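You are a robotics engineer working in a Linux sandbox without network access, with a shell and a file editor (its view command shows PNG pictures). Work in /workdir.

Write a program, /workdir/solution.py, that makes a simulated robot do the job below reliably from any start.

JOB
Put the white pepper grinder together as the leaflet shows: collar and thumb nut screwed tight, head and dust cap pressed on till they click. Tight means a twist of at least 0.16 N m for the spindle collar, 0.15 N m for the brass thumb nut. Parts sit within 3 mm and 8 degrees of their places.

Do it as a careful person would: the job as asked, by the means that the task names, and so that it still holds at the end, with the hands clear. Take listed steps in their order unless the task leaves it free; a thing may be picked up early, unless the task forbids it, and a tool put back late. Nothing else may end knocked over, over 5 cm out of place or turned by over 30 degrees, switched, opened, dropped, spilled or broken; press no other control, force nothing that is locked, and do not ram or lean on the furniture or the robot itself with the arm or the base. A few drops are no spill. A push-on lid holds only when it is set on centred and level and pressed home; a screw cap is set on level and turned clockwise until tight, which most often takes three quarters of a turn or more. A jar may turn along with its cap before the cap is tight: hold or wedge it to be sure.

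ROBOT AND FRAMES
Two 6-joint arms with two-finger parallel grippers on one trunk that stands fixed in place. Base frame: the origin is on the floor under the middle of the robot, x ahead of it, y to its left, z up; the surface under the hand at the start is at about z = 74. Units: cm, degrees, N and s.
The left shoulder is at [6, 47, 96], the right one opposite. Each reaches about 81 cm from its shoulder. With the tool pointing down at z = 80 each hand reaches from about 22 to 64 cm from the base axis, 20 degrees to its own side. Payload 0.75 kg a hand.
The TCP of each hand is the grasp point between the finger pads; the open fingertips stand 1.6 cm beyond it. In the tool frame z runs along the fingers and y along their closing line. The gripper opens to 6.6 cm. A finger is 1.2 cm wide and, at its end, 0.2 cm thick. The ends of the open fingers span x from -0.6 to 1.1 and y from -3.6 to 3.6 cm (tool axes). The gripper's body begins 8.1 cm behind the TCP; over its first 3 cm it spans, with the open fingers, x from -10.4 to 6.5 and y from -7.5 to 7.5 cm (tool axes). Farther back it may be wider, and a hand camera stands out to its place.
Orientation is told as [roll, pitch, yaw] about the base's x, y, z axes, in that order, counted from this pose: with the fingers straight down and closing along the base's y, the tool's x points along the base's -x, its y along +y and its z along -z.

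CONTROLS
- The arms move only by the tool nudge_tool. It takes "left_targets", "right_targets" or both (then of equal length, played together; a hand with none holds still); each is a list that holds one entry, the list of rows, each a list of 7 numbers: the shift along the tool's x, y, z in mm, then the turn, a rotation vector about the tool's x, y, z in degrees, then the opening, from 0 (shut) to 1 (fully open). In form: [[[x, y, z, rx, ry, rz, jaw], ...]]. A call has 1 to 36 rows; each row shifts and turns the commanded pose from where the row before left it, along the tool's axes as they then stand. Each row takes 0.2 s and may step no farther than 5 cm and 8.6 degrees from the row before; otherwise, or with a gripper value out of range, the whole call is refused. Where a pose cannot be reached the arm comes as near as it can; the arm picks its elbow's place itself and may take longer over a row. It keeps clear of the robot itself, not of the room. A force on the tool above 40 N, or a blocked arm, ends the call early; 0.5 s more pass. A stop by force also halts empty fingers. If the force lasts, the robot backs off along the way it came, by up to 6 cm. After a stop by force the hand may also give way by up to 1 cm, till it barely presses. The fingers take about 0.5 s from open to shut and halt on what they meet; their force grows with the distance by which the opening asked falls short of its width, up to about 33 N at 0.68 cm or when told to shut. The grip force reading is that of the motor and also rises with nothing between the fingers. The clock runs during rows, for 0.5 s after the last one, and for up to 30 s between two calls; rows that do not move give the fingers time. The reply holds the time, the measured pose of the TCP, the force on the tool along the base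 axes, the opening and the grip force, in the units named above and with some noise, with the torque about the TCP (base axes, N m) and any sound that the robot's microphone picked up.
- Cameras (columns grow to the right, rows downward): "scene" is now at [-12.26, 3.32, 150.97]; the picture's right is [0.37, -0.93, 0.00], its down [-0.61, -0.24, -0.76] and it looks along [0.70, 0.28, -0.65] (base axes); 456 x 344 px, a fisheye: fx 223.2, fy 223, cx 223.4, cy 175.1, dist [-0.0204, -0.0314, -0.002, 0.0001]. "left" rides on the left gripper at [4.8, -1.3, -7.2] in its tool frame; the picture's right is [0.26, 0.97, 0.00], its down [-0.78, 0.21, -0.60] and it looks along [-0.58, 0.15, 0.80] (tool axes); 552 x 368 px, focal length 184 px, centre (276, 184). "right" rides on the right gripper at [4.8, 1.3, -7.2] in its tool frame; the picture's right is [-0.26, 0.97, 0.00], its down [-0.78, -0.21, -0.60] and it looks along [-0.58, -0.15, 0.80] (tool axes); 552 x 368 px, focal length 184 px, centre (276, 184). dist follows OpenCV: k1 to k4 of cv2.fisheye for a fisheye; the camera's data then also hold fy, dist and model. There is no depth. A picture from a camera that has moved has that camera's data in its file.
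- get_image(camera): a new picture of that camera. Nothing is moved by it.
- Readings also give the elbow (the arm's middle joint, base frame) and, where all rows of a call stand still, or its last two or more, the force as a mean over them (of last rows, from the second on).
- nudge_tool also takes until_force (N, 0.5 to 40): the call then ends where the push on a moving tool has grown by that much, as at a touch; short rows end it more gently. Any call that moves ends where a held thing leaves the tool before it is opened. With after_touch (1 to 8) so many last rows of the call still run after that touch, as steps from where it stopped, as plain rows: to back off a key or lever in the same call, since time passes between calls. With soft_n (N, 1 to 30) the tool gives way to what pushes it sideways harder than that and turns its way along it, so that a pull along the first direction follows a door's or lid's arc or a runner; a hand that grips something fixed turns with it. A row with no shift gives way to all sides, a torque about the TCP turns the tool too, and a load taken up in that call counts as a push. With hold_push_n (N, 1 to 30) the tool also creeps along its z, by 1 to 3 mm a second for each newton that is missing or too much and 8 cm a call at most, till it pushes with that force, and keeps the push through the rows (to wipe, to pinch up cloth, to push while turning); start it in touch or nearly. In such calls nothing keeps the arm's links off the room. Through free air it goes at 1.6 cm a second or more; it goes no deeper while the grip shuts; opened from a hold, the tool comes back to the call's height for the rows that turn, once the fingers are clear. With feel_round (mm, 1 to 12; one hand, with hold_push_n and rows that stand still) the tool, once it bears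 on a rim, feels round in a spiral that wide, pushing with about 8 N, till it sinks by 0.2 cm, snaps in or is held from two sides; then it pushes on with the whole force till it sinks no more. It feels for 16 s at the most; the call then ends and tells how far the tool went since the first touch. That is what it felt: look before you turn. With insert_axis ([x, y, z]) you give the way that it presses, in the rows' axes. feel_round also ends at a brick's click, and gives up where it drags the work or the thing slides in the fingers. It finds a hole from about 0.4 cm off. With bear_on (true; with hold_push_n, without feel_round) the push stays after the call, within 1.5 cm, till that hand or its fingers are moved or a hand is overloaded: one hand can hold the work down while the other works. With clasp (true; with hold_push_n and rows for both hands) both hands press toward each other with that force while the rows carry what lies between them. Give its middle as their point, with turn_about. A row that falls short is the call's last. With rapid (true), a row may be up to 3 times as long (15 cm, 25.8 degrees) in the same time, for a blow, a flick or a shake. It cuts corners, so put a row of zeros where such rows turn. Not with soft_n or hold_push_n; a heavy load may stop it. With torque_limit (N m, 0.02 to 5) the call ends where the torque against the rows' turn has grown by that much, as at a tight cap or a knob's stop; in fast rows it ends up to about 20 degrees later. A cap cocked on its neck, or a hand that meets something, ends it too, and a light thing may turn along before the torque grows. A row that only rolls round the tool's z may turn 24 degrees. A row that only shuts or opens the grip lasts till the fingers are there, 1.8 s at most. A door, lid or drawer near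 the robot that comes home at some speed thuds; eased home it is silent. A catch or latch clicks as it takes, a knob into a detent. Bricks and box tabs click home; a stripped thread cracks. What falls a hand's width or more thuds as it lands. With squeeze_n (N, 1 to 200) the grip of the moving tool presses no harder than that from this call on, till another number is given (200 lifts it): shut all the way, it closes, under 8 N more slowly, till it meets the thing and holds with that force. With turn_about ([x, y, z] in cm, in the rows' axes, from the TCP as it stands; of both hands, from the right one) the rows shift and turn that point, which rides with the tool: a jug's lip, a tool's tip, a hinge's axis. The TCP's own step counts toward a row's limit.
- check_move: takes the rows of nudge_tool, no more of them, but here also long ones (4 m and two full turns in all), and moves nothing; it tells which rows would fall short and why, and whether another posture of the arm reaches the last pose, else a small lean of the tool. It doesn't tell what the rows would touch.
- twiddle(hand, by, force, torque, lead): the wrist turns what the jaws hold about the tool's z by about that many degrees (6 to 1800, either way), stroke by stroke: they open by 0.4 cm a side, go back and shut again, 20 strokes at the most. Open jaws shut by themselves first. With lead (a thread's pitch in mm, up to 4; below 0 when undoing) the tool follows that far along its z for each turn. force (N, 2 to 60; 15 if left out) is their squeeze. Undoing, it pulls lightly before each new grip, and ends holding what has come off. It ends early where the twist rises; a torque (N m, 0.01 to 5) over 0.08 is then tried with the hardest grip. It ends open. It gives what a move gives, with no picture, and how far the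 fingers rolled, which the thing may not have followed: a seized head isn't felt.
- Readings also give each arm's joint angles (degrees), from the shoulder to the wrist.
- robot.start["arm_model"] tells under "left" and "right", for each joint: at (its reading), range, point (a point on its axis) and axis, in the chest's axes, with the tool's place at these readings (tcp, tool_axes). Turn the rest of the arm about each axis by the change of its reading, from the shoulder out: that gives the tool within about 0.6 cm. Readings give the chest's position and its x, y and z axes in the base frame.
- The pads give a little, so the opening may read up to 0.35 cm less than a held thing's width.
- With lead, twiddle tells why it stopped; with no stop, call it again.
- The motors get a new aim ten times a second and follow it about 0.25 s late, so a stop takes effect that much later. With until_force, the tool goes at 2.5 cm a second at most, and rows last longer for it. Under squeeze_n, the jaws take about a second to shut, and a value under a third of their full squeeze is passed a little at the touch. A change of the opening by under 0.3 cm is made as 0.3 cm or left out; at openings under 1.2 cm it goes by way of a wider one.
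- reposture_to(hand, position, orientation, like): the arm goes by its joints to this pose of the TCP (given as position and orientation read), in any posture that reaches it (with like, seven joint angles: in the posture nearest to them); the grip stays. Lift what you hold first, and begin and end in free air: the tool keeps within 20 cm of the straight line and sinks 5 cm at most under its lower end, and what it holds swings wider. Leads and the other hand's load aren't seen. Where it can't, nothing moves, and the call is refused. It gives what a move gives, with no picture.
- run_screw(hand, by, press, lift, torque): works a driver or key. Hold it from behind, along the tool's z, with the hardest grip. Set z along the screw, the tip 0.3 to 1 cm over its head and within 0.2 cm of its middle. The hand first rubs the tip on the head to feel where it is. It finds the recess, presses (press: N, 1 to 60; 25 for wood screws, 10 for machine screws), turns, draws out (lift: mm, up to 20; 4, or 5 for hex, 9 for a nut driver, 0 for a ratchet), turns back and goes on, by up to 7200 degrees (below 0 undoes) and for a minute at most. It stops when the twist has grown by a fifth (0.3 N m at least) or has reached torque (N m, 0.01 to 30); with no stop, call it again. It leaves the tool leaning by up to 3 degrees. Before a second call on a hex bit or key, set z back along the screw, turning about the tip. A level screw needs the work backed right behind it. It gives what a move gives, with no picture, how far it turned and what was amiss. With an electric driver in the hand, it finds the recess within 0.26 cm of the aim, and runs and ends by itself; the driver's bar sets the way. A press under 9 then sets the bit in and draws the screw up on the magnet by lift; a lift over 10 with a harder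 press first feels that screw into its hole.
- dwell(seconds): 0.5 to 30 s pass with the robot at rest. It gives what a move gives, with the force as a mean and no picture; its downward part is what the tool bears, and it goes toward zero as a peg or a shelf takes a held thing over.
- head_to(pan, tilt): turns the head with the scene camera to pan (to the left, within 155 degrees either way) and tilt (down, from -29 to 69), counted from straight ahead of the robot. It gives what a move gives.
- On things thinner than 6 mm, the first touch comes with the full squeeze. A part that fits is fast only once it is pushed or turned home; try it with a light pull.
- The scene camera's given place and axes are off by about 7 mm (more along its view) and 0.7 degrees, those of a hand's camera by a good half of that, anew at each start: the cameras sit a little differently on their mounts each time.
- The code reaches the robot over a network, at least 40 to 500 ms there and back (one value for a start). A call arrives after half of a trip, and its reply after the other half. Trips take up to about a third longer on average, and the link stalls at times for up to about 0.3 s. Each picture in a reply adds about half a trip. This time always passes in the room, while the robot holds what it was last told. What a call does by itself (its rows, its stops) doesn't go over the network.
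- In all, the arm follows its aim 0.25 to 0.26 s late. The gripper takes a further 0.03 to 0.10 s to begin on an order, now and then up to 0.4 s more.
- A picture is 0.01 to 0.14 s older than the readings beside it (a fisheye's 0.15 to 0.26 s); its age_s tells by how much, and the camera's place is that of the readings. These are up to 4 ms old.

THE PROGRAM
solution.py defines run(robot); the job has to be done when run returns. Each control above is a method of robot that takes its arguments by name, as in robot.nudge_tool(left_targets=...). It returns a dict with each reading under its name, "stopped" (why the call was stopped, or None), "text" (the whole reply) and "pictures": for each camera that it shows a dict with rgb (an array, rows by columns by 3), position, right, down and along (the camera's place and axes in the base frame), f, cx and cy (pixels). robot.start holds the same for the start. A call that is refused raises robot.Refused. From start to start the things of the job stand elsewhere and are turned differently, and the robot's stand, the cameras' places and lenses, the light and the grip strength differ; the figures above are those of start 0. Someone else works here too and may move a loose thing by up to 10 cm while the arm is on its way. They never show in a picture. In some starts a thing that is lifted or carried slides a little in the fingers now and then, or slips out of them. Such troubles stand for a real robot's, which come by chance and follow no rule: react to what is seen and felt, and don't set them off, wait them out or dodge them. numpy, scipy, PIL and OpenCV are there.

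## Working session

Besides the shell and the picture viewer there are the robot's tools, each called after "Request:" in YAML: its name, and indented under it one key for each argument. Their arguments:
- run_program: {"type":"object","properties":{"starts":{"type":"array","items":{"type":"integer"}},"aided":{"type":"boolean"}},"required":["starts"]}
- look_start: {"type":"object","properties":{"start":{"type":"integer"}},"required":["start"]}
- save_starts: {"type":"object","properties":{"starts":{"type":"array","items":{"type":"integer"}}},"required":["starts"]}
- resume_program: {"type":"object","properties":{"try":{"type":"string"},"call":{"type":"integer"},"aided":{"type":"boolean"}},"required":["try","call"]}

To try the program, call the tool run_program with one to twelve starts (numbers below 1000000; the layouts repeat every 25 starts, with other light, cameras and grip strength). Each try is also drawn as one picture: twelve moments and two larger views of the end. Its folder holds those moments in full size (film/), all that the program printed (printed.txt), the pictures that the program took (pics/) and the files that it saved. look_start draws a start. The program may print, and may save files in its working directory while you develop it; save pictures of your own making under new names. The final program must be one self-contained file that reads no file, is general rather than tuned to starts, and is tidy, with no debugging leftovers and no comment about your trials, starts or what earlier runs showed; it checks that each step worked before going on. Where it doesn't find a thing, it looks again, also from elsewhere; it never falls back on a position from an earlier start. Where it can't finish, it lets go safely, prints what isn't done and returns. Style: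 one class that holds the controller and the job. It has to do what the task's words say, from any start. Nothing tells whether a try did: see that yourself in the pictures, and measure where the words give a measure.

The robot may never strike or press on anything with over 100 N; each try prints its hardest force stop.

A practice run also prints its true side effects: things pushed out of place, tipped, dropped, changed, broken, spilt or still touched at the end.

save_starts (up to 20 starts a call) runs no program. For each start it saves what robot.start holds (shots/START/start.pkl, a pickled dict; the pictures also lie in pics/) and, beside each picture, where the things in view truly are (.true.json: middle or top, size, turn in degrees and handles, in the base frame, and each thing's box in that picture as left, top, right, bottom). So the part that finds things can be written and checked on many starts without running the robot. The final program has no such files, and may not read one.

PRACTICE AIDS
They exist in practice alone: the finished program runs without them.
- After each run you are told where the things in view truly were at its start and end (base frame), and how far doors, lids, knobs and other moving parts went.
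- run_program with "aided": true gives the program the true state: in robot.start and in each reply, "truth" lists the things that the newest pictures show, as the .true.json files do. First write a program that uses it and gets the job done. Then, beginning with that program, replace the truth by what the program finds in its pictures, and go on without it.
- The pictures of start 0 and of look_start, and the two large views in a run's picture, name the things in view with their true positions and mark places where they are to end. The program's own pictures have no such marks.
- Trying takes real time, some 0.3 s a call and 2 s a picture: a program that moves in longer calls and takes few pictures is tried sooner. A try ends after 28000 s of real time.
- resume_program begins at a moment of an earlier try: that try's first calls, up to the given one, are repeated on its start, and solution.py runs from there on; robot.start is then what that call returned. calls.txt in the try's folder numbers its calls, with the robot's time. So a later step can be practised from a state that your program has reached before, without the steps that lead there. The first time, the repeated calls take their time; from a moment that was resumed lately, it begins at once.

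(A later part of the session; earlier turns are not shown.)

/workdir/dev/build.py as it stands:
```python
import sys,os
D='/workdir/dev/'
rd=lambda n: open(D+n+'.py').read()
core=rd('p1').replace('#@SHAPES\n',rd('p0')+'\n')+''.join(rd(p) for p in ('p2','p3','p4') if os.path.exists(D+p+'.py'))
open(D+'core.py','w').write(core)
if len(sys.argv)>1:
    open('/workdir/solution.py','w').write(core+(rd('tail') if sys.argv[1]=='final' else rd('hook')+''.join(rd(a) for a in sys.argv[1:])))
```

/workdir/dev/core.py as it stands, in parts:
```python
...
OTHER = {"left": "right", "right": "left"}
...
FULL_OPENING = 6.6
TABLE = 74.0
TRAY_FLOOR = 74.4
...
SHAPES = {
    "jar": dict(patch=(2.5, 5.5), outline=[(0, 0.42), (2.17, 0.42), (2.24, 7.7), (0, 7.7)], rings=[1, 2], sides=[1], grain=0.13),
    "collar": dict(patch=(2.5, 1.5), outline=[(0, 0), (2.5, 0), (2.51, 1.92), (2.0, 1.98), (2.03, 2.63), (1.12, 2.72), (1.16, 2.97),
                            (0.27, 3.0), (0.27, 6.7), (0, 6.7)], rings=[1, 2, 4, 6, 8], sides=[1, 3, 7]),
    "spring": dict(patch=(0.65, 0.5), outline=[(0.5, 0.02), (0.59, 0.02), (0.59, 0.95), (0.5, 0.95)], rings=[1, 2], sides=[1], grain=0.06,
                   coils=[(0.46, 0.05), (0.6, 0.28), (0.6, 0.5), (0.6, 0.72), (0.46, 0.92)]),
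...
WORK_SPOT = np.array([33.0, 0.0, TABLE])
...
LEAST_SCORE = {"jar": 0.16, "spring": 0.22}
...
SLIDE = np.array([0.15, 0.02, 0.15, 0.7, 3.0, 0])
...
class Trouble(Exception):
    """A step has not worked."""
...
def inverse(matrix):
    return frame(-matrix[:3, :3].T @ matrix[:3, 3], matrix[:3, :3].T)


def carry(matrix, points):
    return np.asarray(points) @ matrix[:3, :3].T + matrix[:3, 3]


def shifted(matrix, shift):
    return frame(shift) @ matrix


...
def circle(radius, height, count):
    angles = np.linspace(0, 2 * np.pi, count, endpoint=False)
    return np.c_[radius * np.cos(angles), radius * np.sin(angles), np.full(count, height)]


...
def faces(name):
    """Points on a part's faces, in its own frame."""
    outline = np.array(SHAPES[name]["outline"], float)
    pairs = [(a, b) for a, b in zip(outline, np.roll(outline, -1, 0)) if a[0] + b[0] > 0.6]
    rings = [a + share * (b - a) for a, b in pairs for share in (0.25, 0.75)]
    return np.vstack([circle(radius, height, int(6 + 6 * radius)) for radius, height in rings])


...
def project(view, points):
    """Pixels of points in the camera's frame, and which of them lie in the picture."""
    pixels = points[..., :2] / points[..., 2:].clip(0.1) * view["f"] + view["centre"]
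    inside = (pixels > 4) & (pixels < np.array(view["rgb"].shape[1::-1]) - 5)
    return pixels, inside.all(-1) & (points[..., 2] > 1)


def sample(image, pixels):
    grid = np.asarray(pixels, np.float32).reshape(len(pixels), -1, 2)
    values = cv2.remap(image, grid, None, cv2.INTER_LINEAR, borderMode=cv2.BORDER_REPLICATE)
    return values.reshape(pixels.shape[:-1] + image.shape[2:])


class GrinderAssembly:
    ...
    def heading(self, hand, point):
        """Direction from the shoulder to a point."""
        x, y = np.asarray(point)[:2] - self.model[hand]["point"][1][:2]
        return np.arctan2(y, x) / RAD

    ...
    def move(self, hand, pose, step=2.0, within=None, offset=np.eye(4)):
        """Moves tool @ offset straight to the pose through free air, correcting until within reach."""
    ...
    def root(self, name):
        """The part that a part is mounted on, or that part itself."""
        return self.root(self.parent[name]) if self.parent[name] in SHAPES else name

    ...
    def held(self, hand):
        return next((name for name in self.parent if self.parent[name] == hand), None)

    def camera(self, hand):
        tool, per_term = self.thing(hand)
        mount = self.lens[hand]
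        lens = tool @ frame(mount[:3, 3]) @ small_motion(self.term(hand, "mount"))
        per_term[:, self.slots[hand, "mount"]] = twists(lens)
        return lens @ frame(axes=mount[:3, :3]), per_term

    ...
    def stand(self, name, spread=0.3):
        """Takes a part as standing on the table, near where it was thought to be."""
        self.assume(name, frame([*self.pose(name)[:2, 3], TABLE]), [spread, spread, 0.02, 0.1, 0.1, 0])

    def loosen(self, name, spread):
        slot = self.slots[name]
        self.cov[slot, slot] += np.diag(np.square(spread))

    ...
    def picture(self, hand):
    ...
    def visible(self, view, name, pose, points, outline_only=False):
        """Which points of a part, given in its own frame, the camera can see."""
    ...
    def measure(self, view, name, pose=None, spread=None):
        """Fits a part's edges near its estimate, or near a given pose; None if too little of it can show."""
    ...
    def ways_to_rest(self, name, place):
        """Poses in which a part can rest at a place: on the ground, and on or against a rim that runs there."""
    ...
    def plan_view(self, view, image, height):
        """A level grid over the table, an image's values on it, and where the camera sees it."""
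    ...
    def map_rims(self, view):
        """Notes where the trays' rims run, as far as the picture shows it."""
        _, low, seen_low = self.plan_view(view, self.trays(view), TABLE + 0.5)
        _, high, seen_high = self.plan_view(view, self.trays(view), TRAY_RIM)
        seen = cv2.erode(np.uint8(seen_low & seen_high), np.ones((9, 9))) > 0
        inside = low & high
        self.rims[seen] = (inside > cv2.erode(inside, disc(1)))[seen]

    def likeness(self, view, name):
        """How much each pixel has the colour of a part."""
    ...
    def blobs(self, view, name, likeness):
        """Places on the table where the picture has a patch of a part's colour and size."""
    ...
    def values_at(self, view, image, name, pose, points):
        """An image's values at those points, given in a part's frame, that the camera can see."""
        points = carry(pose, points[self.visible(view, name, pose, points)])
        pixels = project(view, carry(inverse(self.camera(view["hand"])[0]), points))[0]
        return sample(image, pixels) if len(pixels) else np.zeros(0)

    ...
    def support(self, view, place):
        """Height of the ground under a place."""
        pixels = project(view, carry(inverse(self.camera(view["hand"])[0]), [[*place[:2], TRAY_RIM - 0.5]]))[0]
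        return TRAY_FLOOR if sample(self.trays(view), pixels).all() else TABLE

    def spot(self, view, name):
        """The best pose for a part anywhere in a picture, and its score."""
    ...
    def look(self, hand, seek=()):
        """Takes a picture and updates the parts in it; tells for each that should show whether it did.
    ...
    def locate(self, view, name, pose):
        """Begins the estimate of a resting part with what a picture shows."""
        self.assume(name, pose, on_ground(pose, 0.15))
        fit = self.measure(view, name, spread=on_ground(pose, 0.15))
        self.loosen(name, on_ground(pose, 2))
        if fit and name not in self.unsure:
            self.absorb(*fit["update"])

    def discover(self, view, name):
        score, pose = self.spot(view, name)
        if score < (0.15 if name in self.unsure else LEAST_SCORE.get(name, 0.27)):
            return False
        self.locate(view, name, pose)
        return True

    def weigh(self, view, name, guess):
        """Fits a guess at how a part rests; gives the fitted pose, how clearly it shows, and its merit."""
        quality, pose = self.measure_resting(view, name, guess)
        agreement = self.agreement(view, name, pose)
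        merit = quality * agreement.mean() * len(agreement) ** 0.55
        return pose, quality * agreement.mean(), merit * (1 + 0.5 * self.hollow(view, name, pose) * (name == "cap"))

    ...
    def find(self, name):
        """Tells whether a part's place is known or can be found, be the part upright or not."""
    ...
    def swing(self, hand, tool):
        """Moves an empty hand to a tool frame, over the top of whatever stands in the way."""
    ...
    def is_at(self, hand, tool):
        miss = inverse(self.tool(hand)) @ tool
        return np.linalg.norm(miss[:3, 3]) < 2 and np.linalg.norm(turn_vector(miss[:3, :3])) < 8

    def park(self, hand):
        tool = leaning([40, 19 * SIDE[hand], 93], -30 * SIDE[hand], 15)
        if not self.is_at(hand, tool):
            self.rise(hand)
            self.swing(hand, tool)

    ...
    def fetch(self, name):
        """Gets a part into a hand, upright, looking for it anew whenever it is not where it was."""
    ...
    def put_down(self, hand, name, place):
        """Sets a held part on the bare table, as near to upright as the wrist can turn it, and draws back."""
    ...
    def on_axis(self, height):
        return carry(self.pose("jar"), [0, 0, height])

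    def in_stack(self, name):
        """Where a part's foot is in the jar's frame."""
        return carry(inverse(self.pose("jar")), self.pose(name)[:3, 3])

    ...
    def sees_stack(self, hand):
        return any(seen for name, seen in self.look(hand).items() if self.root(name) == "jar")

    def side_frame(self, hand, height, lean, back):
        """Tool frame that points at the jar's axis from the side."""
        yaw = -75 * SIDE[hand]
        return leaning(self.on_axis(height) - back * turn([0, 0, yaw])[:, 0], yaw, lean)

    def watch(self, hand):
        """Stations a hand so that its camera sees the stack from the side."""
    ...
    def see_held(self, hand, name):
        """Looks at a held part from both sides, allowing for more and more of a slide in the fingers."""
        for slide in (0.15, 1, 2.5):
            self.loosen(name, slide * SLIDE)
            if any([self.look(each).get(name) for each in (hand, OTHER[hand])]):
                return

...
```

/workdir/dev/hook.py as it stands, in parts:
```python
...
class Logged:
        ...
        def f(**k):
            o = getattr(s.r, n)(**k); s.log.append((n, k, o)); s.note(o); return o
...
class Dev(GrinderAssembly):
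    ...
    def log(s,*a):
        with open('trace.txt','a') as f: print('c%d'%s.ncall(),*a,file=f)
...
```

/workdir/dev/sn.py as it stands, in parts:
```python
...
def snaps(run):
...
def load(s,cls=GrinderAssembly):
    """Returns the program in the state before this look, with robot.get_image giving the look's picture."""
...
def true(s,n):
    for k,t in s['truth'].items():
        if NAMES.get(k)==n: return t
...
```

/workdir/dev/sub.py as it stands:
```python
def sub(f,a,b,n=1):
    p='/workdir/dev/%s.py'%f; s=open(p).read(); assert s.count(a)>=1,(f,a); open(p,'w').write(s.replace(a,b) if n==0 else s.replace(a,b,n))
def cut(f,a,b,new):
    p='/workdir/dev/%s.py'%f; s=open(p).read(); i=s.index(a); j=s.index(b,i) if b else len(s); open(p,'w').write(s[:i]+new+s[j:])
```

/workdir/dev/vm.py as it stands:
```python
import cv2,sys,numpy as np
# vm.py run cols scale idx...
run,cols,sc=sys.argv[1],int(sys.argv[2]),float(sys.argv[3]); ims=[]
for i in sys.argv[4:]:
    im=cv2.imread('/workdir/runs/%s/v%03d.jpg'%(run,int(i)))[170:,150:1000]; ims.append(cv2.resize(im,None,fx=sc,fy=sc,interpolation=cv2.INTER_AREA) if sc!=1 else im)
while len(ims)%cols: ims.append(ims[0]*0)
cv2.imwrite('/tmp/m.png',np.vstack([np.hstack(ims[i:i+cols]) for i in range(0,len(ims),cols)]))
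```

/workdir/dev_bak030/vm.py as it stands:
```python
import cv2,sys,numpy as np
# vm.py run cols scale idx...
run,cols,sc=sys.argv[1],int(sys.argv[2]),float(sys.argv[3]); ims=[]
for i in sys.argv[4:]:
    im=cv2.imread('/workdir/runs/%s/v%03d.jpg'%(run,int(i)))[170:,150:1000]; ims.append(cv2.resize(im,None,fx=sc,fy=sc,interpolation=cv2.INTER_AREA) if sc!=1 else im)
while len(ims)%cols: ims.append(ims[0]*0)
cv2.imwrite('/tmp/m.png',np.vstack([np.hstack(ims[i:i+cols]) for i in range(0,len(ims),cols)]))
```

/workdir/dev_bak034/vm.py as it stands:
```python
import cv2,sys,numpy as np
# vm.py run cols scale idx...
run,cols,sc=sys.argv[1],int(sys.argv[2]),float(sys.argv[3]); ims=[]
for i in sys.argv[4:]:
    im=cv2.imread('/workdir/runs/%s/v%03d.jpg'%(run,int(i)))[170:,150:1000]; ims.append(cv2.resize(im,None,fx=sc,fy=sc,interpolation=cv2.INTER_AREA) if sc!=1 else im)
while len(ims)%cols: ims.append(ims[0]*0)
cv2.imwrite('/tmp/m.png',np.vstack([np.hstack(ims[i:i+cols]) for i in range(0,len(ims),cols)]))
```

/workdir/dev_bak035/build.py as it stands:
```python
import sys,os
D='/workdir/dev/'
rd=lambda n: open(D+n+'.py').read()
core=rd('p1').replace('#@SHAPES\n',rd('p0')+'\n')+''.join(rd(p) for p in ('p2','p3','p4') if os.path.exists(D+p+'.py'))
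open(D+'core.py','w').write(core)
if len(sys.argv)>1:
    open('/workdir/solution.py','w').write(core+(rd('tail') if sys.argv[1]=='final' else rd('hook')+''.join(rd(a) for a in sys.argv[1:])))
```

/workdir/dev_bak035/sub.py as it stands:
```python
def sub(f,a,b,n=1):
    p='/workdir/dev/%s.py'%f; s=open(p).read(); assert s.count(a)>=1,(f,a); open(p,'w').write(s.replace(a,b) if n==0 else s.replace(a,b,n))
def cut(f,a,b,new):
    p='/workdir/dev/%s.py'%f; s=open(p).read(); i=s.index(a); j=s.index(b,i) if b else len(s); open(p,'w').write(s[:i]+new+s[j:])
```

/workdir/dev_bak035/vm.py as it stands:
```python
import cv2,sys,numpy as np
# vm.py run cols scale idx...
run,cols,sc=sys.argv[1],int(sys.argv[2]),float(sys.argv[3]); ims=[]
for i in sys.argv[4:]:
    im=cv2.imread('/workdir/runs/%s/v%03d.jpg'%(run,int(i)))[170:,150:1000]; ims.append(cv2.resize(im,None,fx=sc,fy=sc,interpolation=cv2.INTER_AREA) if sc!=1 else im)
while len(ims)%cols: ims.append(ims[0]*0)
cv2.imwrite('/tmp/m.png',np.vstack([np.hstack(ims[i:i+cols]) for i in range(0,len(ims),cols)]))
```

```bash
cd /workdir && awk '/SHOVED/{f=1} f' runs/039_start260/trace.txt | head -62 | cut -c1-200
```

```text
c87 === SHOVED [28.86 -2.8  74.  ] True
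c87 === FIT collar
c90 look right v21 head 0.63/1/0.67 !jar 0.04/1/0.00
c91 look right v22 head 0.66/1/0.69 !jar 0.07/0/0.00
c92 look right v23 head 0.63/1/0.68 jar 0.35/14/0.00
c99 look right v24 head 0.60/0/0.65 !collar 0.39/0/0.00 jar 0.27/1/0.00
c101 look left v25 collar 0.41/2/0.55 ring 0.81/1/0.79 head 0.58/1/0.55 !jar 0.43/39/0.00
c103 look right v26 collar 0.46/3/0.41 head 0.61/0/0.64 jar 0.38/1/0.00
c104 look left v27 collar 0.41/0/0.53 !jar 0.05/0/0.00
c105 look right v28 collar 0.47/2/0.39 head 0.59/1/0.65 jar 0.39/1/0.00
c107 look left v29 collar 0.41/0/0.52 !jar 0.08/2/0.00
c108 look right v30 collar 0.48/5/0.45 head 0.57/0/0.62 jar 0.38/2/0.00
c113 look left v31 collar 0.41/0/0.53 !jar 0.06/0/0.00
c114 look right v32 collar 0.52/3/0.45 head 0.58/1/0.63 jar 0.40/1/0.00
c114 aligned collar [ 0.01 -0.05 10.17] (array([ 0.3,  1.6, 10. ]), 0, 'jar', array([29.1, -2.6, 74. ]), 0)
c115 lower collar to 8.94 [ 0.07 -0.19  9.84] [0.2, -0.7, 11.1]
c116 lower collar to 8.74 [ 0.1  -0.29  9.8 ] [-0.2, 3.7, 12.1]
c117 look left v33 collar 0.40/0/0.53 !jar 0.06/0/0.00
c118 look right v34 collar 0.55/1/0.47 head 0.59/0/0.65 jar 0.41/2/0.00
c121 look right v35 collar 0.54/1/0.43 head 0.57/0/0.63 jar 0.40/1/0.00
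c122 look left v36 collar 0.40/0/0.53 !jar 0.03/1/0.00
c123 look right v37 collar 0.60/4/0.52 head 0.59/0/0.63 jar 0.37/1/0.00
c128 look left v38 collar 0.41/0/0.52 !jar 0.04/0/0.00
c129 look right v39 collar 0.54/1/0.46 head 0.57/0/0.63 jar 0.37/1/0.00
c129 aligned collar [-0.01  0.02 10.02] (array([0.3, 1.6, 9.8]), 0, 'jar', array([29.1, -2.7, 74. ]), 0)
c130 lower collar to 8.95 [-0.   -0.27  9.9 ] [0.9, -4.4, 13.9]
c131 lower collar to 8.75 [ 0.1  -0.32  9.86] [-0.2, 1.6, 13.7]
c132 look left v40 collar 0.40/0/0.53 !jar 0.04/0/0.00
c133 look right v41 collar 0.53/0/0.45 head 0.58/0/0.63 jar 0.42/2/0.00
c136 look right v42 collar 0.50/1/0.38 head 0.56/0/0.63 jar 0.40/1/0.00
c137 look left v43 collar 0.41/0/0.53 !jar 0.06/0/0.00
c138 look right v44 collar 0.60/15/0.53 head 0.58/0/0.63 jar 0.41/1/0.00
c143 look left v45 !collar 0.26/15/0.48 !jar 0.10/0/0.00
c144 look right v46 !collar 0.55/31/0.47 head 0.58/0/0.62 jar 0.38/1/0.00
c145 look left v47 collar 0.43/5/0.53 !jar 0.04/0/0.00
c146 look right v48 collar 0.61/3/0.47 head 0.58/0/0.63 jar 0.40/1/0.00
c151 look left v49 collar 0.44/0/0.53 !jar 0.05/0/0.00
c152 look right v50 collar 0.56/2/0.45 head 0.57/0/0.60 jar 0.44/1/0.00
c152 aligned collar [ 0.04 -0.05 10.28] (array([ 0.4,  1.7, 10.1]), 1, 'jar', array([29.2, -2.9, 74. ]), 0)
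c153 lower collar to 8.94 [ 0.18 -0.35  9.91] [1.1, -2.5, 13.1]
c154 lower collar to 8.74 [ 0.21 -0.4   9.9 ] [-2.6, 6.6, 12.3]
c155 look left v51 collar 0.42/0/0.52 !jar 0.06/0/0.00
c156 look right v52 collar 0.61/1/0.47 head 0.58/0/0.62 jar 0.42/5/0.00
c160 look left v53 collar 0.43/0/0.57 !jar 0.69/25/0.00 !spring 0.49/0/0.16
c170 look left v54 
c172 TROUBLE in fit ('collar',)
c178 === FIT collar
c178 grip ('right', 'jar') [62.83 45.    6.6 ]
c178 grip ('right', 'jar') [62.83 45.    6.6 ]
c181 look right v55 head 0.58/0/0.64 jar 0.49/13/0.00
c181 grip ('right', 'jar') [62.52 45.    6.6 ]
c183 look right v56 head 0.57/2/0.59 jar 0.38/5/0.00
c185 look right v57 head 0.55/1/0.58 jar 0.37/6/0.00
c188 look right v58 head 0.51/1/0.67 jar 0.26/14/0.00
c189 take right jar True 4.76 33.1 [29.86 -1.72 74.  ] (array([29.2, -3. , 74. ]), 0)
c192 look right v59 head 0.57/9/0.62 jar 0.28/4/0.00
c200 look right v60 head 0.56/11/0.56 jar 0.36/7/0.00
c202 look right v61 head 0.59/2/0.65 jar 0.53/14/0.00
c206 spot collar 0.52 [33.37 18.74 74.  ] (array([33.2, 18.2, 74. ]), 0)
c206 look left v62 collar 0.58/0/0.00
c206 grip ('left', 'collar') [-45.94  20.     6.6 ]
c209 look right v63 head 0.62/0/0.67 jar 0.35/3/0.00
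```

```bash
cd /workdir && python dev/vm.py 039_start261 2 0.55 16 26 && cp /tmp/m.png /tmp/m1.png && python dev/vm.py 039_start260 2 0.55 21 23 25 26
```

```text
(no output)
```

View /tmp/m1.png

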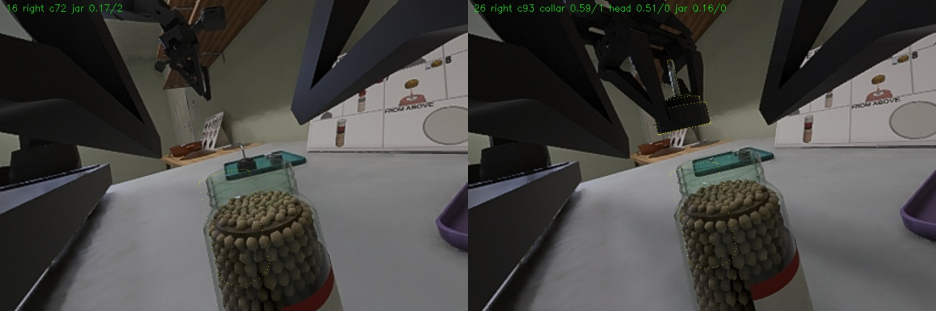

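View /tmp/m.png

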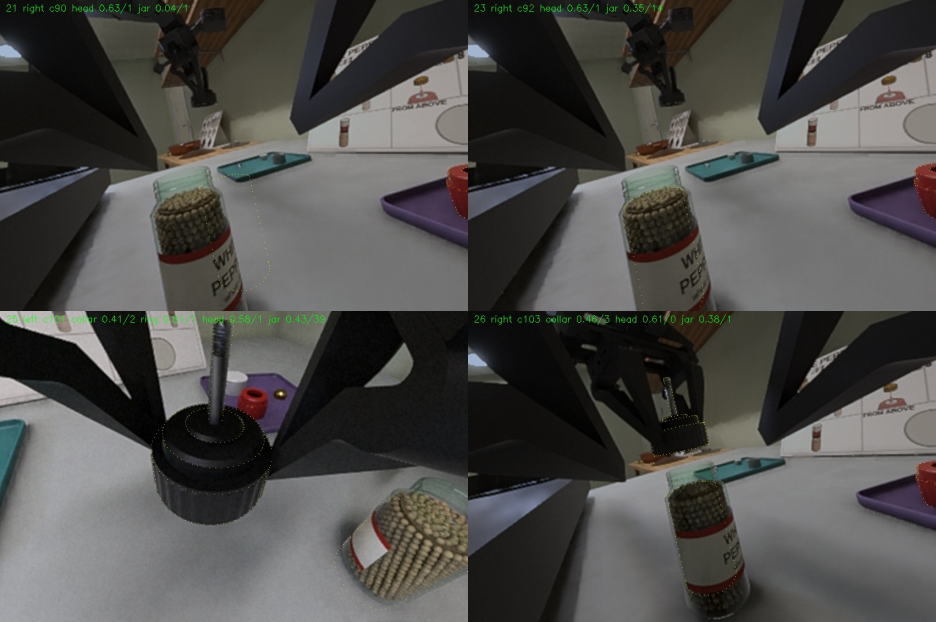

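```bash
cd /workdir && grep -n "EVENT\|TROUBLE\|take \|DETOUR\|=== " runs/039_start261/trace.txt | sed -n 5,24p | cut -c1-180; echo; grep -n "EVENT\|TROUBLE\|take \|DETOUR\|=== " runs/039_start275/trace.txt | tail -22 | head -14 | cut -c1-250; echo; grep -n "EVENT\|TROUBLE\|take \|DETOUR\|=== " runs/039_start258/trace.txt | tail -12 | head -8 | cut -c1-200
```

```text
41:c69 === SHOVED [30.76 -9.23 74.  ] False
42:c69 === FIT collar
52:c82 take left collar True 4.86 30.9 [51.81 31.29 74.43] (array([52. , 31. , 74.5]), 0)
63:c102 EVENT nudge_tool ['left_targets'] ['heard: thud'] [0.5, 2.0, -1.6] [0.0, -0.2, 0.9]
73:c114 TROUBLE in fit ('collar',)
74:c122 === FIT collar
143:c220 TROUBLE in fit ('collar',)
144:c227 === FIT collar
155:c240 take right jar True 4.82 30.8 [ 38.82 -10.22  74.01] (array([ 39. , -10.6,  74. ]), 0)
163:c258 TROUBLE in fit ('collar',)
164:c264 === FIT collar
192:c299 take left jar False 6.57 0.1 [34.92  3.51 74.  ] (array([36.9,  6.4, 73.4]), 90)
219:c336 take left jar False 6.57 0.0 [34.94  3.46 74.  ] (array([36.9,  6.4, 73.4]), 90)
246:c373 take left jar False 6.57 0.0 [34.98  3.54 74.  ] (array([36.9,  6.4, 73.4]), 90)
273:c410 take left jar False 6.57 0.0 [34.95  3.5  74.  ] (array([36.9,  6.4, 73.4]), 90)
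300:c447 take left jar False 6.57 0.0 [34.96  3.49 74.  ] (array([36.9,  6.4, 73.4]), 90)
327:c484 take left jar False 6.57 0.1 [34.91  3.49 74.  ] (array([36.9,  6.4, 73.4]), 90)
354:c521 take left jar False 6.57 0.1 [34.96  3.53 74.  ] (array([36.9,  6.4, 73.4]), 90)
381:c558 take left jar False 6.57 0.0 [34.99  3.58 74.  ] (array([36.9,  6.4, 73.4]), 90)
408:c595 take left jar False 6.57 0.1 [34.98  3.55 74.  ] (array([36.9,  6.4, 73.4]), 90)

167:c339 === SHOVED [39.16 -3.32 74.  ] False
168:c339 === FIT ring
179:c355 take left ring True 3.35 32.5 [59.49 16.65 74.38] (array([59.5, 16.4, 74.5]), 0)
183:c360 TROUBLE in fit ('ring',)
184:c365 === FIT ring
269:c441 TROUBLE in fit ('ring',)
270:c445 === FIT ring
297:c470 EVENT nudge_tool ['right_targets'] ['right hand out of reach, approached as far as the arm can: row 15 (row 15: the arm would meet the other arm; short by 2.1 cm and 2.0 degrees)'] [-1.0, -0.7, -0.5] [-4.2, -8.6, 0.6]
298:c472 EVENT nudge_tool ['right_targets'] ['right hand out of reach, approached as far as the arm can: row 2 (row 2: the arm would meet the other arm; short by 1.2 cm and 1.0 degrees)'] [-0.4, 1.2, -1.1] [-8.3, -18.6, -3.3]
299:c473 EVENT nudge_tool ['right_targets'] ['right hand out of reach, approached as far as the arm can: row 1 (row 1: the arm would meet the other arm; short by 1.3 cm and 1.0 degrees)'] [0.6, 0.7, 0.2] [-7.9, -17.7, -2.3]
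300:c473 TROUBLE in fit ('ring',)
301:c475 === FIT ring
328:c500 EVENT nudge_tool ['right_targets'] ['right hand out of reach, approached as far as the arm can: row 15 (row 15: the arm would meet the other arm; short by 1.8 cm and 2.0 degrees)'] [-0.5, -0.1, -0.3] [-10.1, -20.8, -3.6]
371:c540 EVENT nudge_tool ['right_targets'] ['right hand out of reach, approached as far as the arm can: row 15 (row 15: the arm would meet the other arm; short by 1.7 cm and 2.0 degrees)'] [-0.5, -0.1, -0.5] [-2.4, -5.2, 1.1]

144:c308 === SHOVED [31.19 -9.33 74.  ] False
145:c308 === FIT cone
156:c323 take left cone True 2.03 33.2 [60.4  33.27 74.4 ] (array([60.6, 33.5, 74.4]), 0)
160:c328 TROUBLE in fit ('cone',)
161:c333 === FIT cone
246:c411 TROUBLE in fit ('cone',)
247:c415 === FIT cone
332:c491 TROUBLE in fit ('cone',)
```

```bash
cd /workdir && sed -n 167,183p runs/039_start275/trace.txt | cut -c1-160; sed -n 144,160p runs/039_start258/trace.txt | cut -c1-160; python - <<'E'
import pickle,numpy as np
for run in ('039_start261','039_start258'):
  L=pickle.load(open('/workdir/runs/%s/log.pkl'%run,'rb')); q=None
  for i,(n,k,o) in enumerate(L[:420]):
    if 'left_position' in o: R=o
    for t in o.get('truth') or []:
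        if t['name']=='white pepper jar':
            p=np.array(t['centre'])
            if q is not None and np.linalg.norm(p-q)>.6 and i>69: print(run,j,i,q,p,t['tilt'],R['right_position'],R['right_orientation'])
            q=p;j=i
E
sed -n 112,143p runs/039_start261/trace.txt | cut -c1-150
```

```text
c339 === SHOVED [39.16 -3.32 74.  ] False
c339 === FIT ring
c339 grip ('left', 'ring') [-29.55  20.     5.1 ]
c342 look right v91 !cone 0.21/1/0.04 !collar 0.25/2/0.19 !spring 0.47/2/0.03 !jar 0.00/0/0.00
c343 look right v92 !cone 0.32/9/0.20 collar 0.28/1/0.21 !spring 0.36/0/-0.03 !jar 0.00/0/0.00
c343 grip ('left', 'ring') [-29.55  20.     5.1 ]
c343 grip ('left', 'ring') [-29.55  20.     5.1 ]
c345 look left v93 ring 0.74/0/0.73
c345 grip ('left', 'ring') [-29.56  20.     5.1 ]
c347 look left v94 ring 0.69/9/0.70
c349 look left v95 ring 0.63/2/0.59
c354 look left v96 ring 0.58/1/0.55
c355 take left ring True 3.35 32.5 [59.49 16.65 74.38] (array([59.5, 16.4, 74.5]), 0)
c358 look right v97 !cone 0.21/5/0.14 !collar 0.21/4/0.01 !spring 0.02/0/0.11 !jar 0.00/0/0.00
c359 look right v98 !cone 0.34/4/0.24 !collar 0.23/15/0.03 !spring 0.46/14/0.01 !jar 0.01/1/0.00
c360 look right v99 !cone 0.33/3/0.11 !collar 0.26/7/0.06 !spring 0.43/3/-0.03 !jar 0.15/8/0.00
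c360 TROUBLE in fit ('ring',)
c308 === SHOVED [31.19 -9.33 74.  ] False
c308 === FIT cone
c308 grip ('left', 'cone') [-14.29  20.     3.8 ]
c311 look right v75 !collar 0.30/7/0.21 !spring 0.35/4/0.07 !jar 0.04/0/0.00
c312 look right v76 collar 0.30/4/0.20 !spring 0.25/2/-0.02 !jar 0.02/0/0.00
c312 grip ('left', 'cone') [-14.27  20.     3.8 ]
c312 grip ('left', 'cone') [-14.27  20.     3.8 ]
c314 look left v77 cone 0.80/0/0.85 ring 0.83/1/0.77
c314 grip ('left', 'cone') [-14.28  20.     3.8 ]
c316 look left v78 cone 0.78/0/0.78 ring 0.82/0/0.77
c318 look left v79 cone 0.73/0/0.70 ring 0.78/1/0.76
c322 look left v80 cone 0.79/1/0.72 ring 0.69/0/0.70
c323 take left cone True 2.03 33.2 [60.4  33.27 74.4 ] (array([60.6, 33.5, 74.4]), 0)
c326 look right v81 !collar 0.24/4/0.04 !spring 0.22/1/-0.04 !jar 0.06/2/0.00
c327 look right v82 !collar 0.29/5/0.06 !spring 0.48/14/0.11 !jar 0.08/6/0.00
c328 look right v83 !collar 0.30/8/0.06 !spring 0.47/2/0.01 !jar 0.05/1/0.00
c328 TROUBLE in fit ('cone',)
039_start261 120 121 [31.1 -9.1 78.8] [ 39.2 -10.8  78.8] 0 [39.92, -19.24, 91.97] [-3.6, -14.9, 33.3]
039_start261 240 241 [ 39.  -10.6  78.9] [ 38.9 -10.6  86.7] 1 [38.18, -9.77, 88.13] [-3.4, -44.2, 54.0]
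039_start261 242 243 [ 38.8 -10.5  87.1] [33.2 -0.4 87.3] 0 [32.33, 0.23, 88.59] [-3.7, -44.6, 66.1]
039_start261 244 245 [33.2 -0.4 87.3] [33.8  0.9 85.5] 9 [32.34, 1.74, 86.57] [-3.4, -53.4, 65.9]
039_start261 245 246 [33.8  0.9 85.5] [34.5  2.1 85.1] 24 [33.05, 2.92, 85.86] [-4.3, -58.2, 66.8]
039_start261 247 248 [34.5  2.1 85.1] [36.9  6.4 76.5] 90 [33.08, 2.87, 85.77] [-4.6, -58.1, 66.9]
039_start258 96 97 [42.5  3.4 78.9] [42.5  3.5 79.9] 1 [39.99, -19.77, 93.0] [-0.9, -14.7, 32.0]
039_start258 99 100 [42.5  3.4 80.3] [33.1  0.2 80.6] 0 [39.99, -19.77, 93.05] [-0.9, -14.8, 32.0]
039_start258 291 292 [33.5  0.  78.9] [33.2 -0.3 79.5] 1 [33.41, -1.03, 80.58] [-1.9, -43.5, 62.1]
039_start258 294 295 [33.5 -0.2 80.2] [31.5 -9.  80.7] 1 [31.63, -9.73, 81.81] [-2.2, -45.1, 58.7]
039_start258 298 299 [31.6 -8.9 80.6] [31.6 -9.  80. ] 0 [31.77, -9.82, 81.14] [-2.0, -44.1, 58.2]
039_start258 308 309 [31.6 -8.8 78.8] [28.5 -8.  79.3] 35 [31.33, -9.82, 87.21] [-5.3, -60.4, 79.7]
039_start258 309 310 [28.5 -8.  79.3] [28.2 -7.7 76.5] 90 [30.76, -10.04, 86.33] [-3.2, -59.6, 78.2]
c177 look right v55 
c180 spot collar 0.00 False (array([33.5,  0.1, 74. ]), 0)
c180 look left v56 
c183 spot collar 0.00 False (array([33.5,  0.1, 74. ]), 0)
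c183 look right v57 
c186 spot collar 0.00 False (array([33.5,  0.1, 74. ]), 0)
c186 look left v58 !jar 0.01/0/0.00
c188 spot collar 0.00 False (array([33.5,  0.1, 74. ]), 0)
c188 look left v59 ring 0.79/0/0.73 cone 0.83/0/0.61 spring 0.44/0/0.24
c191 spot collar 0.00 False (array([33.5,  0.1, 74. ]), 0)
c191 look right v60 nut 0.76/0/0.62 head 0.70/0/0.75 cap 0.72/0/0.68
c194 spot collar 0.00 False (array([33.5,  0.1, 74. ]), 0)
c194 look left v61 ring 0.86/0/0.84
c197 spot collar 0.04 [ 52.45 -13.06  74.4 ] (array([33.5,  0.1, 74. ]), 0)
c197 look right v62 head 0.62/1/0.67 nut 0.75/0/0.70 cap 0.86/0/0.84
c200 spot collar 0.00 False (array([33.5,  0.1, 74. ]), 0)
c200 look left v63 ring 0.77/0/0.68 cone 0.76/0/0.69 spring 0.46/1/0.43
c203 spot collar 0.05 [ 53.73 -27.36  77.09] (array([33.5,  0.1, 74. ]), 0)
c203 look right v64 nut 0.71/0/0.65 head 0.72/0/0.79
c206 spot collar 0.00 False (array([33.5,  0.1, 74. ]), 0)
c206 look left v65 !jar 0.02/0/0.00
c209 spot collar 0.09 [ 37.98 -10.66  77.09] (array([33.5,  0.1, 74. ]), 0)
c209 look right v66 head 0.67/0/0.69
c212 spot collar 0.00 False (array([33.5,  0.1, 74. ]), 0)
c212 look left v67 !jar 0.08/1/0.00
c215 spot collar 0.15 [ 37.29 -11.09  77.09] (array([33.5,  0.1, 74. ]), 0)
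c215 look right v68 !jar 0.05/1/0.00 collar 0.33/3/0.00
c215 grip ('right', 'collar') [-32.91 -38.     6.6 ]
c218 look left v69 !jar 0.08/0/0.00
c219 look left v70 !jar 0.07/0/0.00
c220 look left v71 !jar 0.17/6/0.00
c220 TROUBLE in fit ('collar',)
```

```bash
cd /workdir && cat > /tmp/t.py <<'E'
from sn import *
import collections,sys
C=collections.defaultdict(collections.Counter)
for run in sorted(glob.glob('/workdir/runs/034_*'))+sorted(glob.glob('/workdir/runs/033_*')):
    for s in snaps(run.split('/')[-1]):
        st=pickle.loads(s['state']); par=st['parent']
        if (s['by'],s['by2']) in(('sees_stack','watch'),('sees_stack','place_jar')) or s['by'] in('set_on','hold_jar'):
            names=[n for n in SHAPES if n=='jar' or par.get(n)=='jar']
            C[s['by'],s['by2'] if s['by']=='sees_stack' else '',len(names)][' '.join(('' if s['found'][n] else '!')+n for n in names if n in s['found'])]+=1
for k in sorted(C): print(k,dict(C[k]))
E
PYTHONPATH=$PYTHONPATH:/workdir/dev python /tmp/t.py
```

```text
('hold_jar', '', 2) {'jar collar': 24}
('hold_jar', '', 7) {'jar collar head nut': 16, 'jar collar head': 7, 'jar collar head !nut': 1}
('sees_stack', 'place_jar', 1) {'jar': 12}
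('sees_stack', 'watch', 1) {'jar': 36}
('sees_stack', 'watch', 2) {'jar collar': 52, 'jar !collar': 1}
('sees_stack', 'watch', 3) {'jar collar !spring': 31, 'jar collar': 5}
('sees_stack', 'watch', 4) {'jar collar !spring !cone': 21, 'jar collar !spring cone': 11, 'jar collar !cone': 3, 'jar collar cone': 1}
('sees_stack', 'watch', 5) {'!jar !collar cone !ring': 1, 'jar !collar !cone !ring': 1, 'jar collar !cone ring': 9, 'jar collar ring': 6, 'jar collar cone ring': 19}
('sees_stack', 'watch', 6) {'jar collar head': 38}
('sees_stack', 'watch', 7) {'jar collar head nut': 47, 'jar collar head !nut': 1}
('set_on', '', 1) {'jar': 12}
('set_on', '', 2) {'jar collar': 5, 'collar': 8}
('set_on', '', 3) {'collar spring': 10, 'jar collar spring': 1, 'collar': 1}
('set_on', '', 4) {'collar cone': 10, 'jar collar cone': 2}
('set_on', '', 5) {'jar collar cone ring': 8, 'collar cone ring': 3, '!jar collar cone ring': 1}
('set_on', '', 6) {'jar collar cone head': 9, '!jar collar cone head': 1, 'collar cone head': 2}
('set_on', '', 7) {'jar collar head nut': 5, '!jar collar head nut': 4, 'collar head nut': 3}
```

```bash
cd /workdir && cat > /tmp/t.py <<'E'
from sn import *
import collections,sys
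R=collections.defaultdict(list)
def feat(s):
    g=load(s); v=g.picture(s['hand']); f=g.measure(v,'jar')
    if not f: return None
    P=f['pose']; L=g.likeness(v,'jar'); ins=g.values_at(v,L,'jar',P,faces('jar'))
    cam=g.camera(v['hand'])[0]; pts=np.vstack([circle(3.3,z,24) for z in (1,3,5,7)]); w=carry(P,pts)
    ok=g.visible(v,'jar',P,pts,True); out=sample(L,project(v,carry(inverse(cam),w[ok]))[0]) if ok.sum() else np.zeros(1)
    t=true(s,'jar'); err=np.linalg.norm(P[:2,3]-t['centre'][:2])
    return f['quality'],ins.mean() if len(ins) else 0,out.mean(),ok.sum(),err
for run in sorted(glob.glob('/workdir/runs/034_*'))+sorted(glob.glob('/workdir/runs/039_*')):
    for s in snaps(run.split('/')[-1]):
        if s['found'].get('jar') and not s['seek'] and (s['by'] in('sees_stack','set_on','take','hold_jar')):
            par=pickle.loads(s['state'])['parent']; bare=par.get('collar')!='jar'
            if not bare and s['v']%3: continue
            o=feat(s)
            if o is None: continue
            if o[4]>2.5 or o[2]>.15: print(run[-12:],s['v'],s['by'],bare,np.round(o,2))
            if o[4]<2.5: R[s['by'],bare].append(o)
for k,v in R.items(): v=np.array(v); print(k,len(v),'q',np.percentile(v[:,0],[0,10,50]).round(2),'in',np.percentile(v[:,1],[0,10,50]).round(2),'out',np.percentile(v[:,2],[50,90,100]).round(2))
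E
PYTHONPATH=$PYTHONPATH:/workdir/dev python /tmp/t.py 2>&1 | tail -50
```

```text
034_start176 27 hold_jar False [ 0.41  0.63  0.45 46.    0.3 ]
034_start177 30 hold_jar False [ 0.26  0.48  0.38 51.    0.53]
034_start178 27 hold_jar False [ 0.34  0.63  0.44 50.    0.33]
034_start179 27 hold_jar False [ 0.37  0.64  0.43 44.    0.51]
034_start180 30 hold_jar False [ 0.33  0.7   0.42 49.    0.67]
034_start181 27 hold_jar False [ 0.4   0.31  0.56 48.    0.31]
034_start182 30 hold_jar False [ 0.52  0.79  0.39 46.    0.52]
034_start184 27 hold_jar False [ 0.33  0.27  0.42 52.    0.5 ]
034_start185 27 hold_jar False [ 0.25  0.32  0.44 48.    0.31]
034_start186 33 hold_jar False [ 0.36  0.72  0.54 53.    0.42]
039_start259 54 hold_jar False [ 0.31  0.58  0.38 50.    0.45]
039_start260 24 sees_stack True [ 0.27  0.87  0.16 60.    1.93]
039_start260 81 hold_jar False [ 0.46  0.55  0.36 51.    0.8 ]
039_start261 16 sees_stack True [ 0.17  0.31  0.38 60.    9.05]
039_start261 22 sees_stack True [ 0.11  0.3   0.38 60.    9.79]
039_start261 24 sees_stack True [ 0.15  0.29  0.37 60.    9.82]
039_start261 79 sees_stack True [ 0.34  0.66  0.02 31.    4.12]
039_start262 39 hold_jar False [ 0.29  0.68  0.38 51.    0.76]
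('take', True) 84 q [0.2  0.25 0.35] in [0.51 0.67 0.76] out [0.02 0.07 0.13]
('sees_stack', True) 80 q [0.24 0.27 0.35] in [0.62 0.71 0.79] out [0.04 0.09 0.16]
('set_on', True) 16 q [0.31 0.4  0.5 ] in [0.69 0.71 0.77] out [0.05 0.07 0.08]
('sees_stack', False) 88 q [0.18 0.26 0.38] in [0.3  0.42 0.61] out [0.02 0.06 0.11]
('hold_jar', False) 19 q [0.25 0.29 0.35] in [0.06 0.3  0.58] out [0.38 0.47 0.56]
('set_on', False) 10 q [0.2  0.21 0.33] in [0.23 0.25 0.28] out [0.01 0.02 0.02]
('take', False) 8 q [0.24 0.24 0.35] in [0.28 0.3  0.54] out [0.02 0.09 0.13]
```

```bash
cd /workdir && cp -r dev dev_bak039 && cat > /tmp/e.py <<'E'
from sub import sub,cut
# searching for a part at a given height
sub('p2','''    def blobs(self, view, name, likeness):
        """Places on the table where''','''    def blobs(self, view, name, likeness, ground):
        """Places over the ground where''')
sub('p2','self.plan_view(view, likeness, TRAY_FLOOR + middle)','self.plan_view(view, likeness, ground + middle)')
cut('p2','    def spot(','            for guess in guesses if','''    def spot(self, view, name, ground=None):
        """The best pose for a part anywhere in a picture, on the table, a tray or a given level, and its score."""
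        likeness = self.likeness(view, name)
        best = 0, None
        for place in self.blobs(view, name, likeness, ground or TRAY_FLOOR):
            guesses = self.ways_to_rest(name, [*place[:2], ground or self.support(view, place)])
''')
cut('p3','    def discover(','    def weigh(','''    def discover(self, view, name):
        """Searches a picture for a part; a jar whose corns are covered is told by what it bears."""
        mark = next((part for part in ("head", "collar") if self.parent.get(part) == name), name)
        rise = 0 if mark == name else self.in_stack(mark)[2]
        score, pose = self.spot(view, mark, TABLE + rise if name == "jar" else None)
        if score < (0.15 if name in self.unsure else LEAST_SCORE.get(mark, 0.27)):
            return False
        self.locate(view, name, shifted(pose, [0, 0, -rise]))
        return True

''')
sub('p3','''        The parts to seek are searched for all over the picture if they are not at their places.
''','''        The jar counts as seen if two parts of the stack are. The parts to seek are
        searched for all over the picture if they are not at their places.
''')
sub('p3','''        if seek:
            self.map_rims(view)
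''','''        stack = [seen for name, seen in found.items() if self.root(name) == "jar"]
        if stack:
            found["jar"] = sum(stack) >= min(len(stack), 2)
        if seek:
            self.map_rims(view)
''')
sub('p3','''        yaw = self.heading(hand, place)
        self.opening[hand] = FULL_OPENING
''','''        yaw = self.heading(hand, place)
        if not self.held(hand):
            self.opening[hand] = FULL_OPENING
''')
sub('p3','''            hand = OTHER[hand] if self.held(hand) else hand
''','')
sub('p3','"""Moves an empty hand to a tool frame','"""Moves a hand to a tool frame')
cut('p4','    def sees_stack(','    def side_frame(','''    def off_spot(self):
        return np.linalg.norm(self.on_axis(0) - WORK_SPOT)

    def confirm_stack(self, *hands):
        """Makes sure with these hands' cameras that the jar still stands at the work spot."""
        for spread in (0.4, 1.0, 1.0):
            if all([self.look(hand).get("jar", True) for hand in hands]):
                break
            self.stand("jar", spread)
        else:
            self.lost.add("jar")
        if "jar" in self.lost or self.off_spot() > 3:
            raise Trouble("the jar is not where it was")

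''')
cut('p4','    def watch(','    def see_held(','''    def watch(self, hand):
        """Stations a hand so that its camera sees the stack from the side."""
        if not self.is_at(hand, self.side_frame(hand, *WATCH)):
            self.opening[hand] = FULL_OPENING
            self.park(hand)
            self.look(hand, seek=["jar"])
            if self.off_spot() < 3:
                self.swing(hand, self.side_frame(hand, *WATCH))
        self.confirm_stack(hand)

    def place_jar(self):
        """Has the jar stand where both hands can work on it."""
        if not self.find("jar"):
            raise Trouble("the jar is nowhere to be seen")
        if self.parent["jar"] or self.off_spot() > 2.2:
            hand = self.fetch("jar")
            self.put_down(hand, "jar", WORK_SPOT)
            self.confirm_stack(hand)
            self.park(hand)

''')
sub('p4','''            self.loosen(name, SLIDE)
            self.look(hand)
        for _ in range(3):''','''            self.loosen(name, SLIDE)
            self.confirm_stack(hand, OTHER[hand])
        for _ in range(3):''')
sub('p4','self.move(hand, self.side_frame(hand, 12.5, 60, 10), step=1.5)','self.move(hand, self.side_frame(hand, *WATCH), step=1.5)')
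sub('p0','FREE_SPOTS =','''# Height, lean and distance of the hand that watches the stack.
WATCH = (12.5, 60, 10)
FREE_SPOTS =''')
sub('hook','''    def spot(s,view,name):
        o=super().spot(view,name);''','''    def spot(s,view,name,ground=None):
        o=super().spot(view,name,ground);''')
E
PYTHONPATH=$PYTHONPATH:/workdir/dev python /tmp/e.py && python dev/build.py x37 && cat > /tmp/t.py <<'E'
from sn import *
for run,lo in (('039_start259',512),('039_start260',467),('039_start275',360),('039_start262',300)):
    k=0
    for s in snaps(run):
        if s['call']>lo and 'jar' in s['seek'] and s['by']=='search':
            g=load(s); v=g.picture(s['hand']); t=true(s,'jar'); d=np.linalg.norm(g.camera(s['hand'])[0][:2,3]-t['centre'][:2])
            mark=next((p for p in('head','collar') if g.parent.get(p)=='jar'),'jar'); sc,P=g.spot(v,mark,TABLE+g.in_stack(mark)[2])
            if sc>.05 or d<22: print(run,s['v'],s['hand'],mark,'d %.0f'%d,'%.2f'%sc,P is not None and P[:3,3],t['centre'][:2])
            k+=1
            if k>20: break
E
PYTHONPATH=$PYTHONPATH:/workdir/dev python /tmp/t.py
```

```text
039_start259 161 left collar d 14 0.21 [28.67 -2.34 82.43] [29.0, -2.1]
039_start259 164 left collar d 20 0.00 False [29.0, -2.1]
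039_start259 165 left collar d 16 0.00 False [29.0, -2.1]
039_start259 168 left collar d 28 0.15 [28.65 -2.3  82.43] [29.0, -2.1]
039_start259 169 left collar d 2 0.03 [ 22.43 -25.23  82.43] [29.0, -2.1]
039_start259 170 left collar d 21 0.12 [28.77 -2.37 82.43] [29.0, -2.1]
039_start259 171 left collar d 10 0.18 [28.67 -2.34 82.43] [29.0, -2.1]
039_start259 173 left collar d 18 0.00 False [29.0, -2.1]
039_start259 175 left collar d 10 0.00 False [29.0, -2.1]
039_start260 135 right collar d 8 0.04 [23.5  -2.16 82.5 ] [23.3, -2.6]
039_start260 136 right collar d 8 0.03 [23.49 -2.21 82.5 ] [23.3, -2.6]
039_start260 137 right collar d 32 0.11 [ 71.42 -16.89  82.5 ] [23.3, -2.6]
039_start260 138 right collar d 20 0.00 False [23.3, -2.6]
039_start260 139 right collar d 22 0.00 False [23.3, -2.6]
039_start260 140 right collar d 22 0.00 False [23.3, -2.6]
039_start260 142 right collar d 9 0.01 [23.14 23.51 82.5 ] [23.3, -2.6]
039_start260 143 right collar d 24 0.09 [ 64.75 -17.84  82.5 ] [23.3, -2.6]
039_start260 144 right collar d 3 0.00 False [23.3, -2.6]
039_start260 145 right collar d 14 0.05 [22.61 -5.53 82.5 ] [23.3, -2.6]
039_start260 146 right collar d 22 0.00 False [23.3, -2.6]
039_start260 148 right collar d 11 0.00 False [23.3, -2.6]
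039_start275 100 right collar d 16 0.20 [39.1  -3.76 82.4 ] [39.1, -3.6]
039_start275 101 right collar d 16 0.21 [39.08 -3.8  82.4 ] [39.1, -3.6]
039_start275 102 right collar d 26 0.06 [ 71.74 -26.1   82.4 ] [39.1, -3.6]
039_start275 103 right collar d 5 0.00 False [39.1, -3.6]
039_start275 104 right collar d 9 0.00 False [39.1, -3.6]
039_start275 105 right collar d 9 0.00 False [39.1, -3.6]
039_start275 106 right collar d 33 0.05 [ 75.52 -25.99  82.4 ] [39.1, -3.6]
039_start275 107 right collar d 11 0.04 [20.46 26.69 82.4 ] [39.1, -3.6]
039_start275 109 right collar d 16 0.29 [39.06 -3.76 82.4 ] [39.1, -3.6]
039_start275 110 right collar d 22 0.35 [39.06 -3.74 82.4 ] [39.1, -3.6]
039_start275 111 right collar d 6 0.00 False [39.1, -3.6]
039_start275 112 right collar d 20 0.00 False [39.1, -3.6]
039_start275 113 right collar d 21 0.00 False [39.1, -3.6]
039_start275 114 right collar d 37 0.30 [39.14 -3.53 82.4 ] [39.1, -3.6]
039_start275 115 right collar d 37 0.32 [39.2  -3.45 82.4 ] [39.1, -3.6]
039_start275 116 right collar d 38 0.11 [ 64.4  -29.23  82.4 ] [39.1, -3.6]
039_start275 117 right collar d 38 0.11 [ 64.46 -29.2   82.4 ] [39.1, -3.6]
039_start262 78 right collar d 10 0.23 [30.19 -3.93 82.4 ] [29.6, -4.5]
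039_start262 79 right collar d 10 0.24 [30.17 -3.96 82.4 ] [29.6, -4.5]
039_start262 80 right collar d 27 0.05 [ 71.78 -29.92  82.4 ] [29.6, -4.5]
039_start262 81 right collar d 14 0.01 [52.18 10.31 82.4 ] [29.6, -4.5]
039_start262 82 right collar d 15 0.00 False [29.6, -4.5]
039_start262 83 right collar d 15 0.00 False [29.6, -4.5]
039_start262 84 right collar d 35 0.06 [ 75.42 -30.2   82.4 ] [29.6, -4.5]
039_start262 85 right collar d 7 0.03 [20.73 27.1  82.4 ] [29.6, -4.5]
039_start262 86 right collar d 21 0.29 [30.21 -3.79 82.4 ] [29.6, -4.5]
039_start262 87 right collar d 7 0.17 [30.2  -3.98 82.4 ] [29.6, -4.5]
039_start262 88 right collar d 15 0.28 [30.25 -3.85 82.4 ] [29.6, -4.5]
039_start262 89 right collar d 15 0.00 False [29.6, -4.5]
039_start262 91 right collar d 15 0.00 False [29.6, -4.5]
039_start262 94 right collar d 35 0.13 [ 64.7  -32.52  82.4 ] [29.6, -4.5]
039_start262 95 right collar d 35 0.11 [ 64.5  -32.63  82.4 ] [29.6, -4.5]
```

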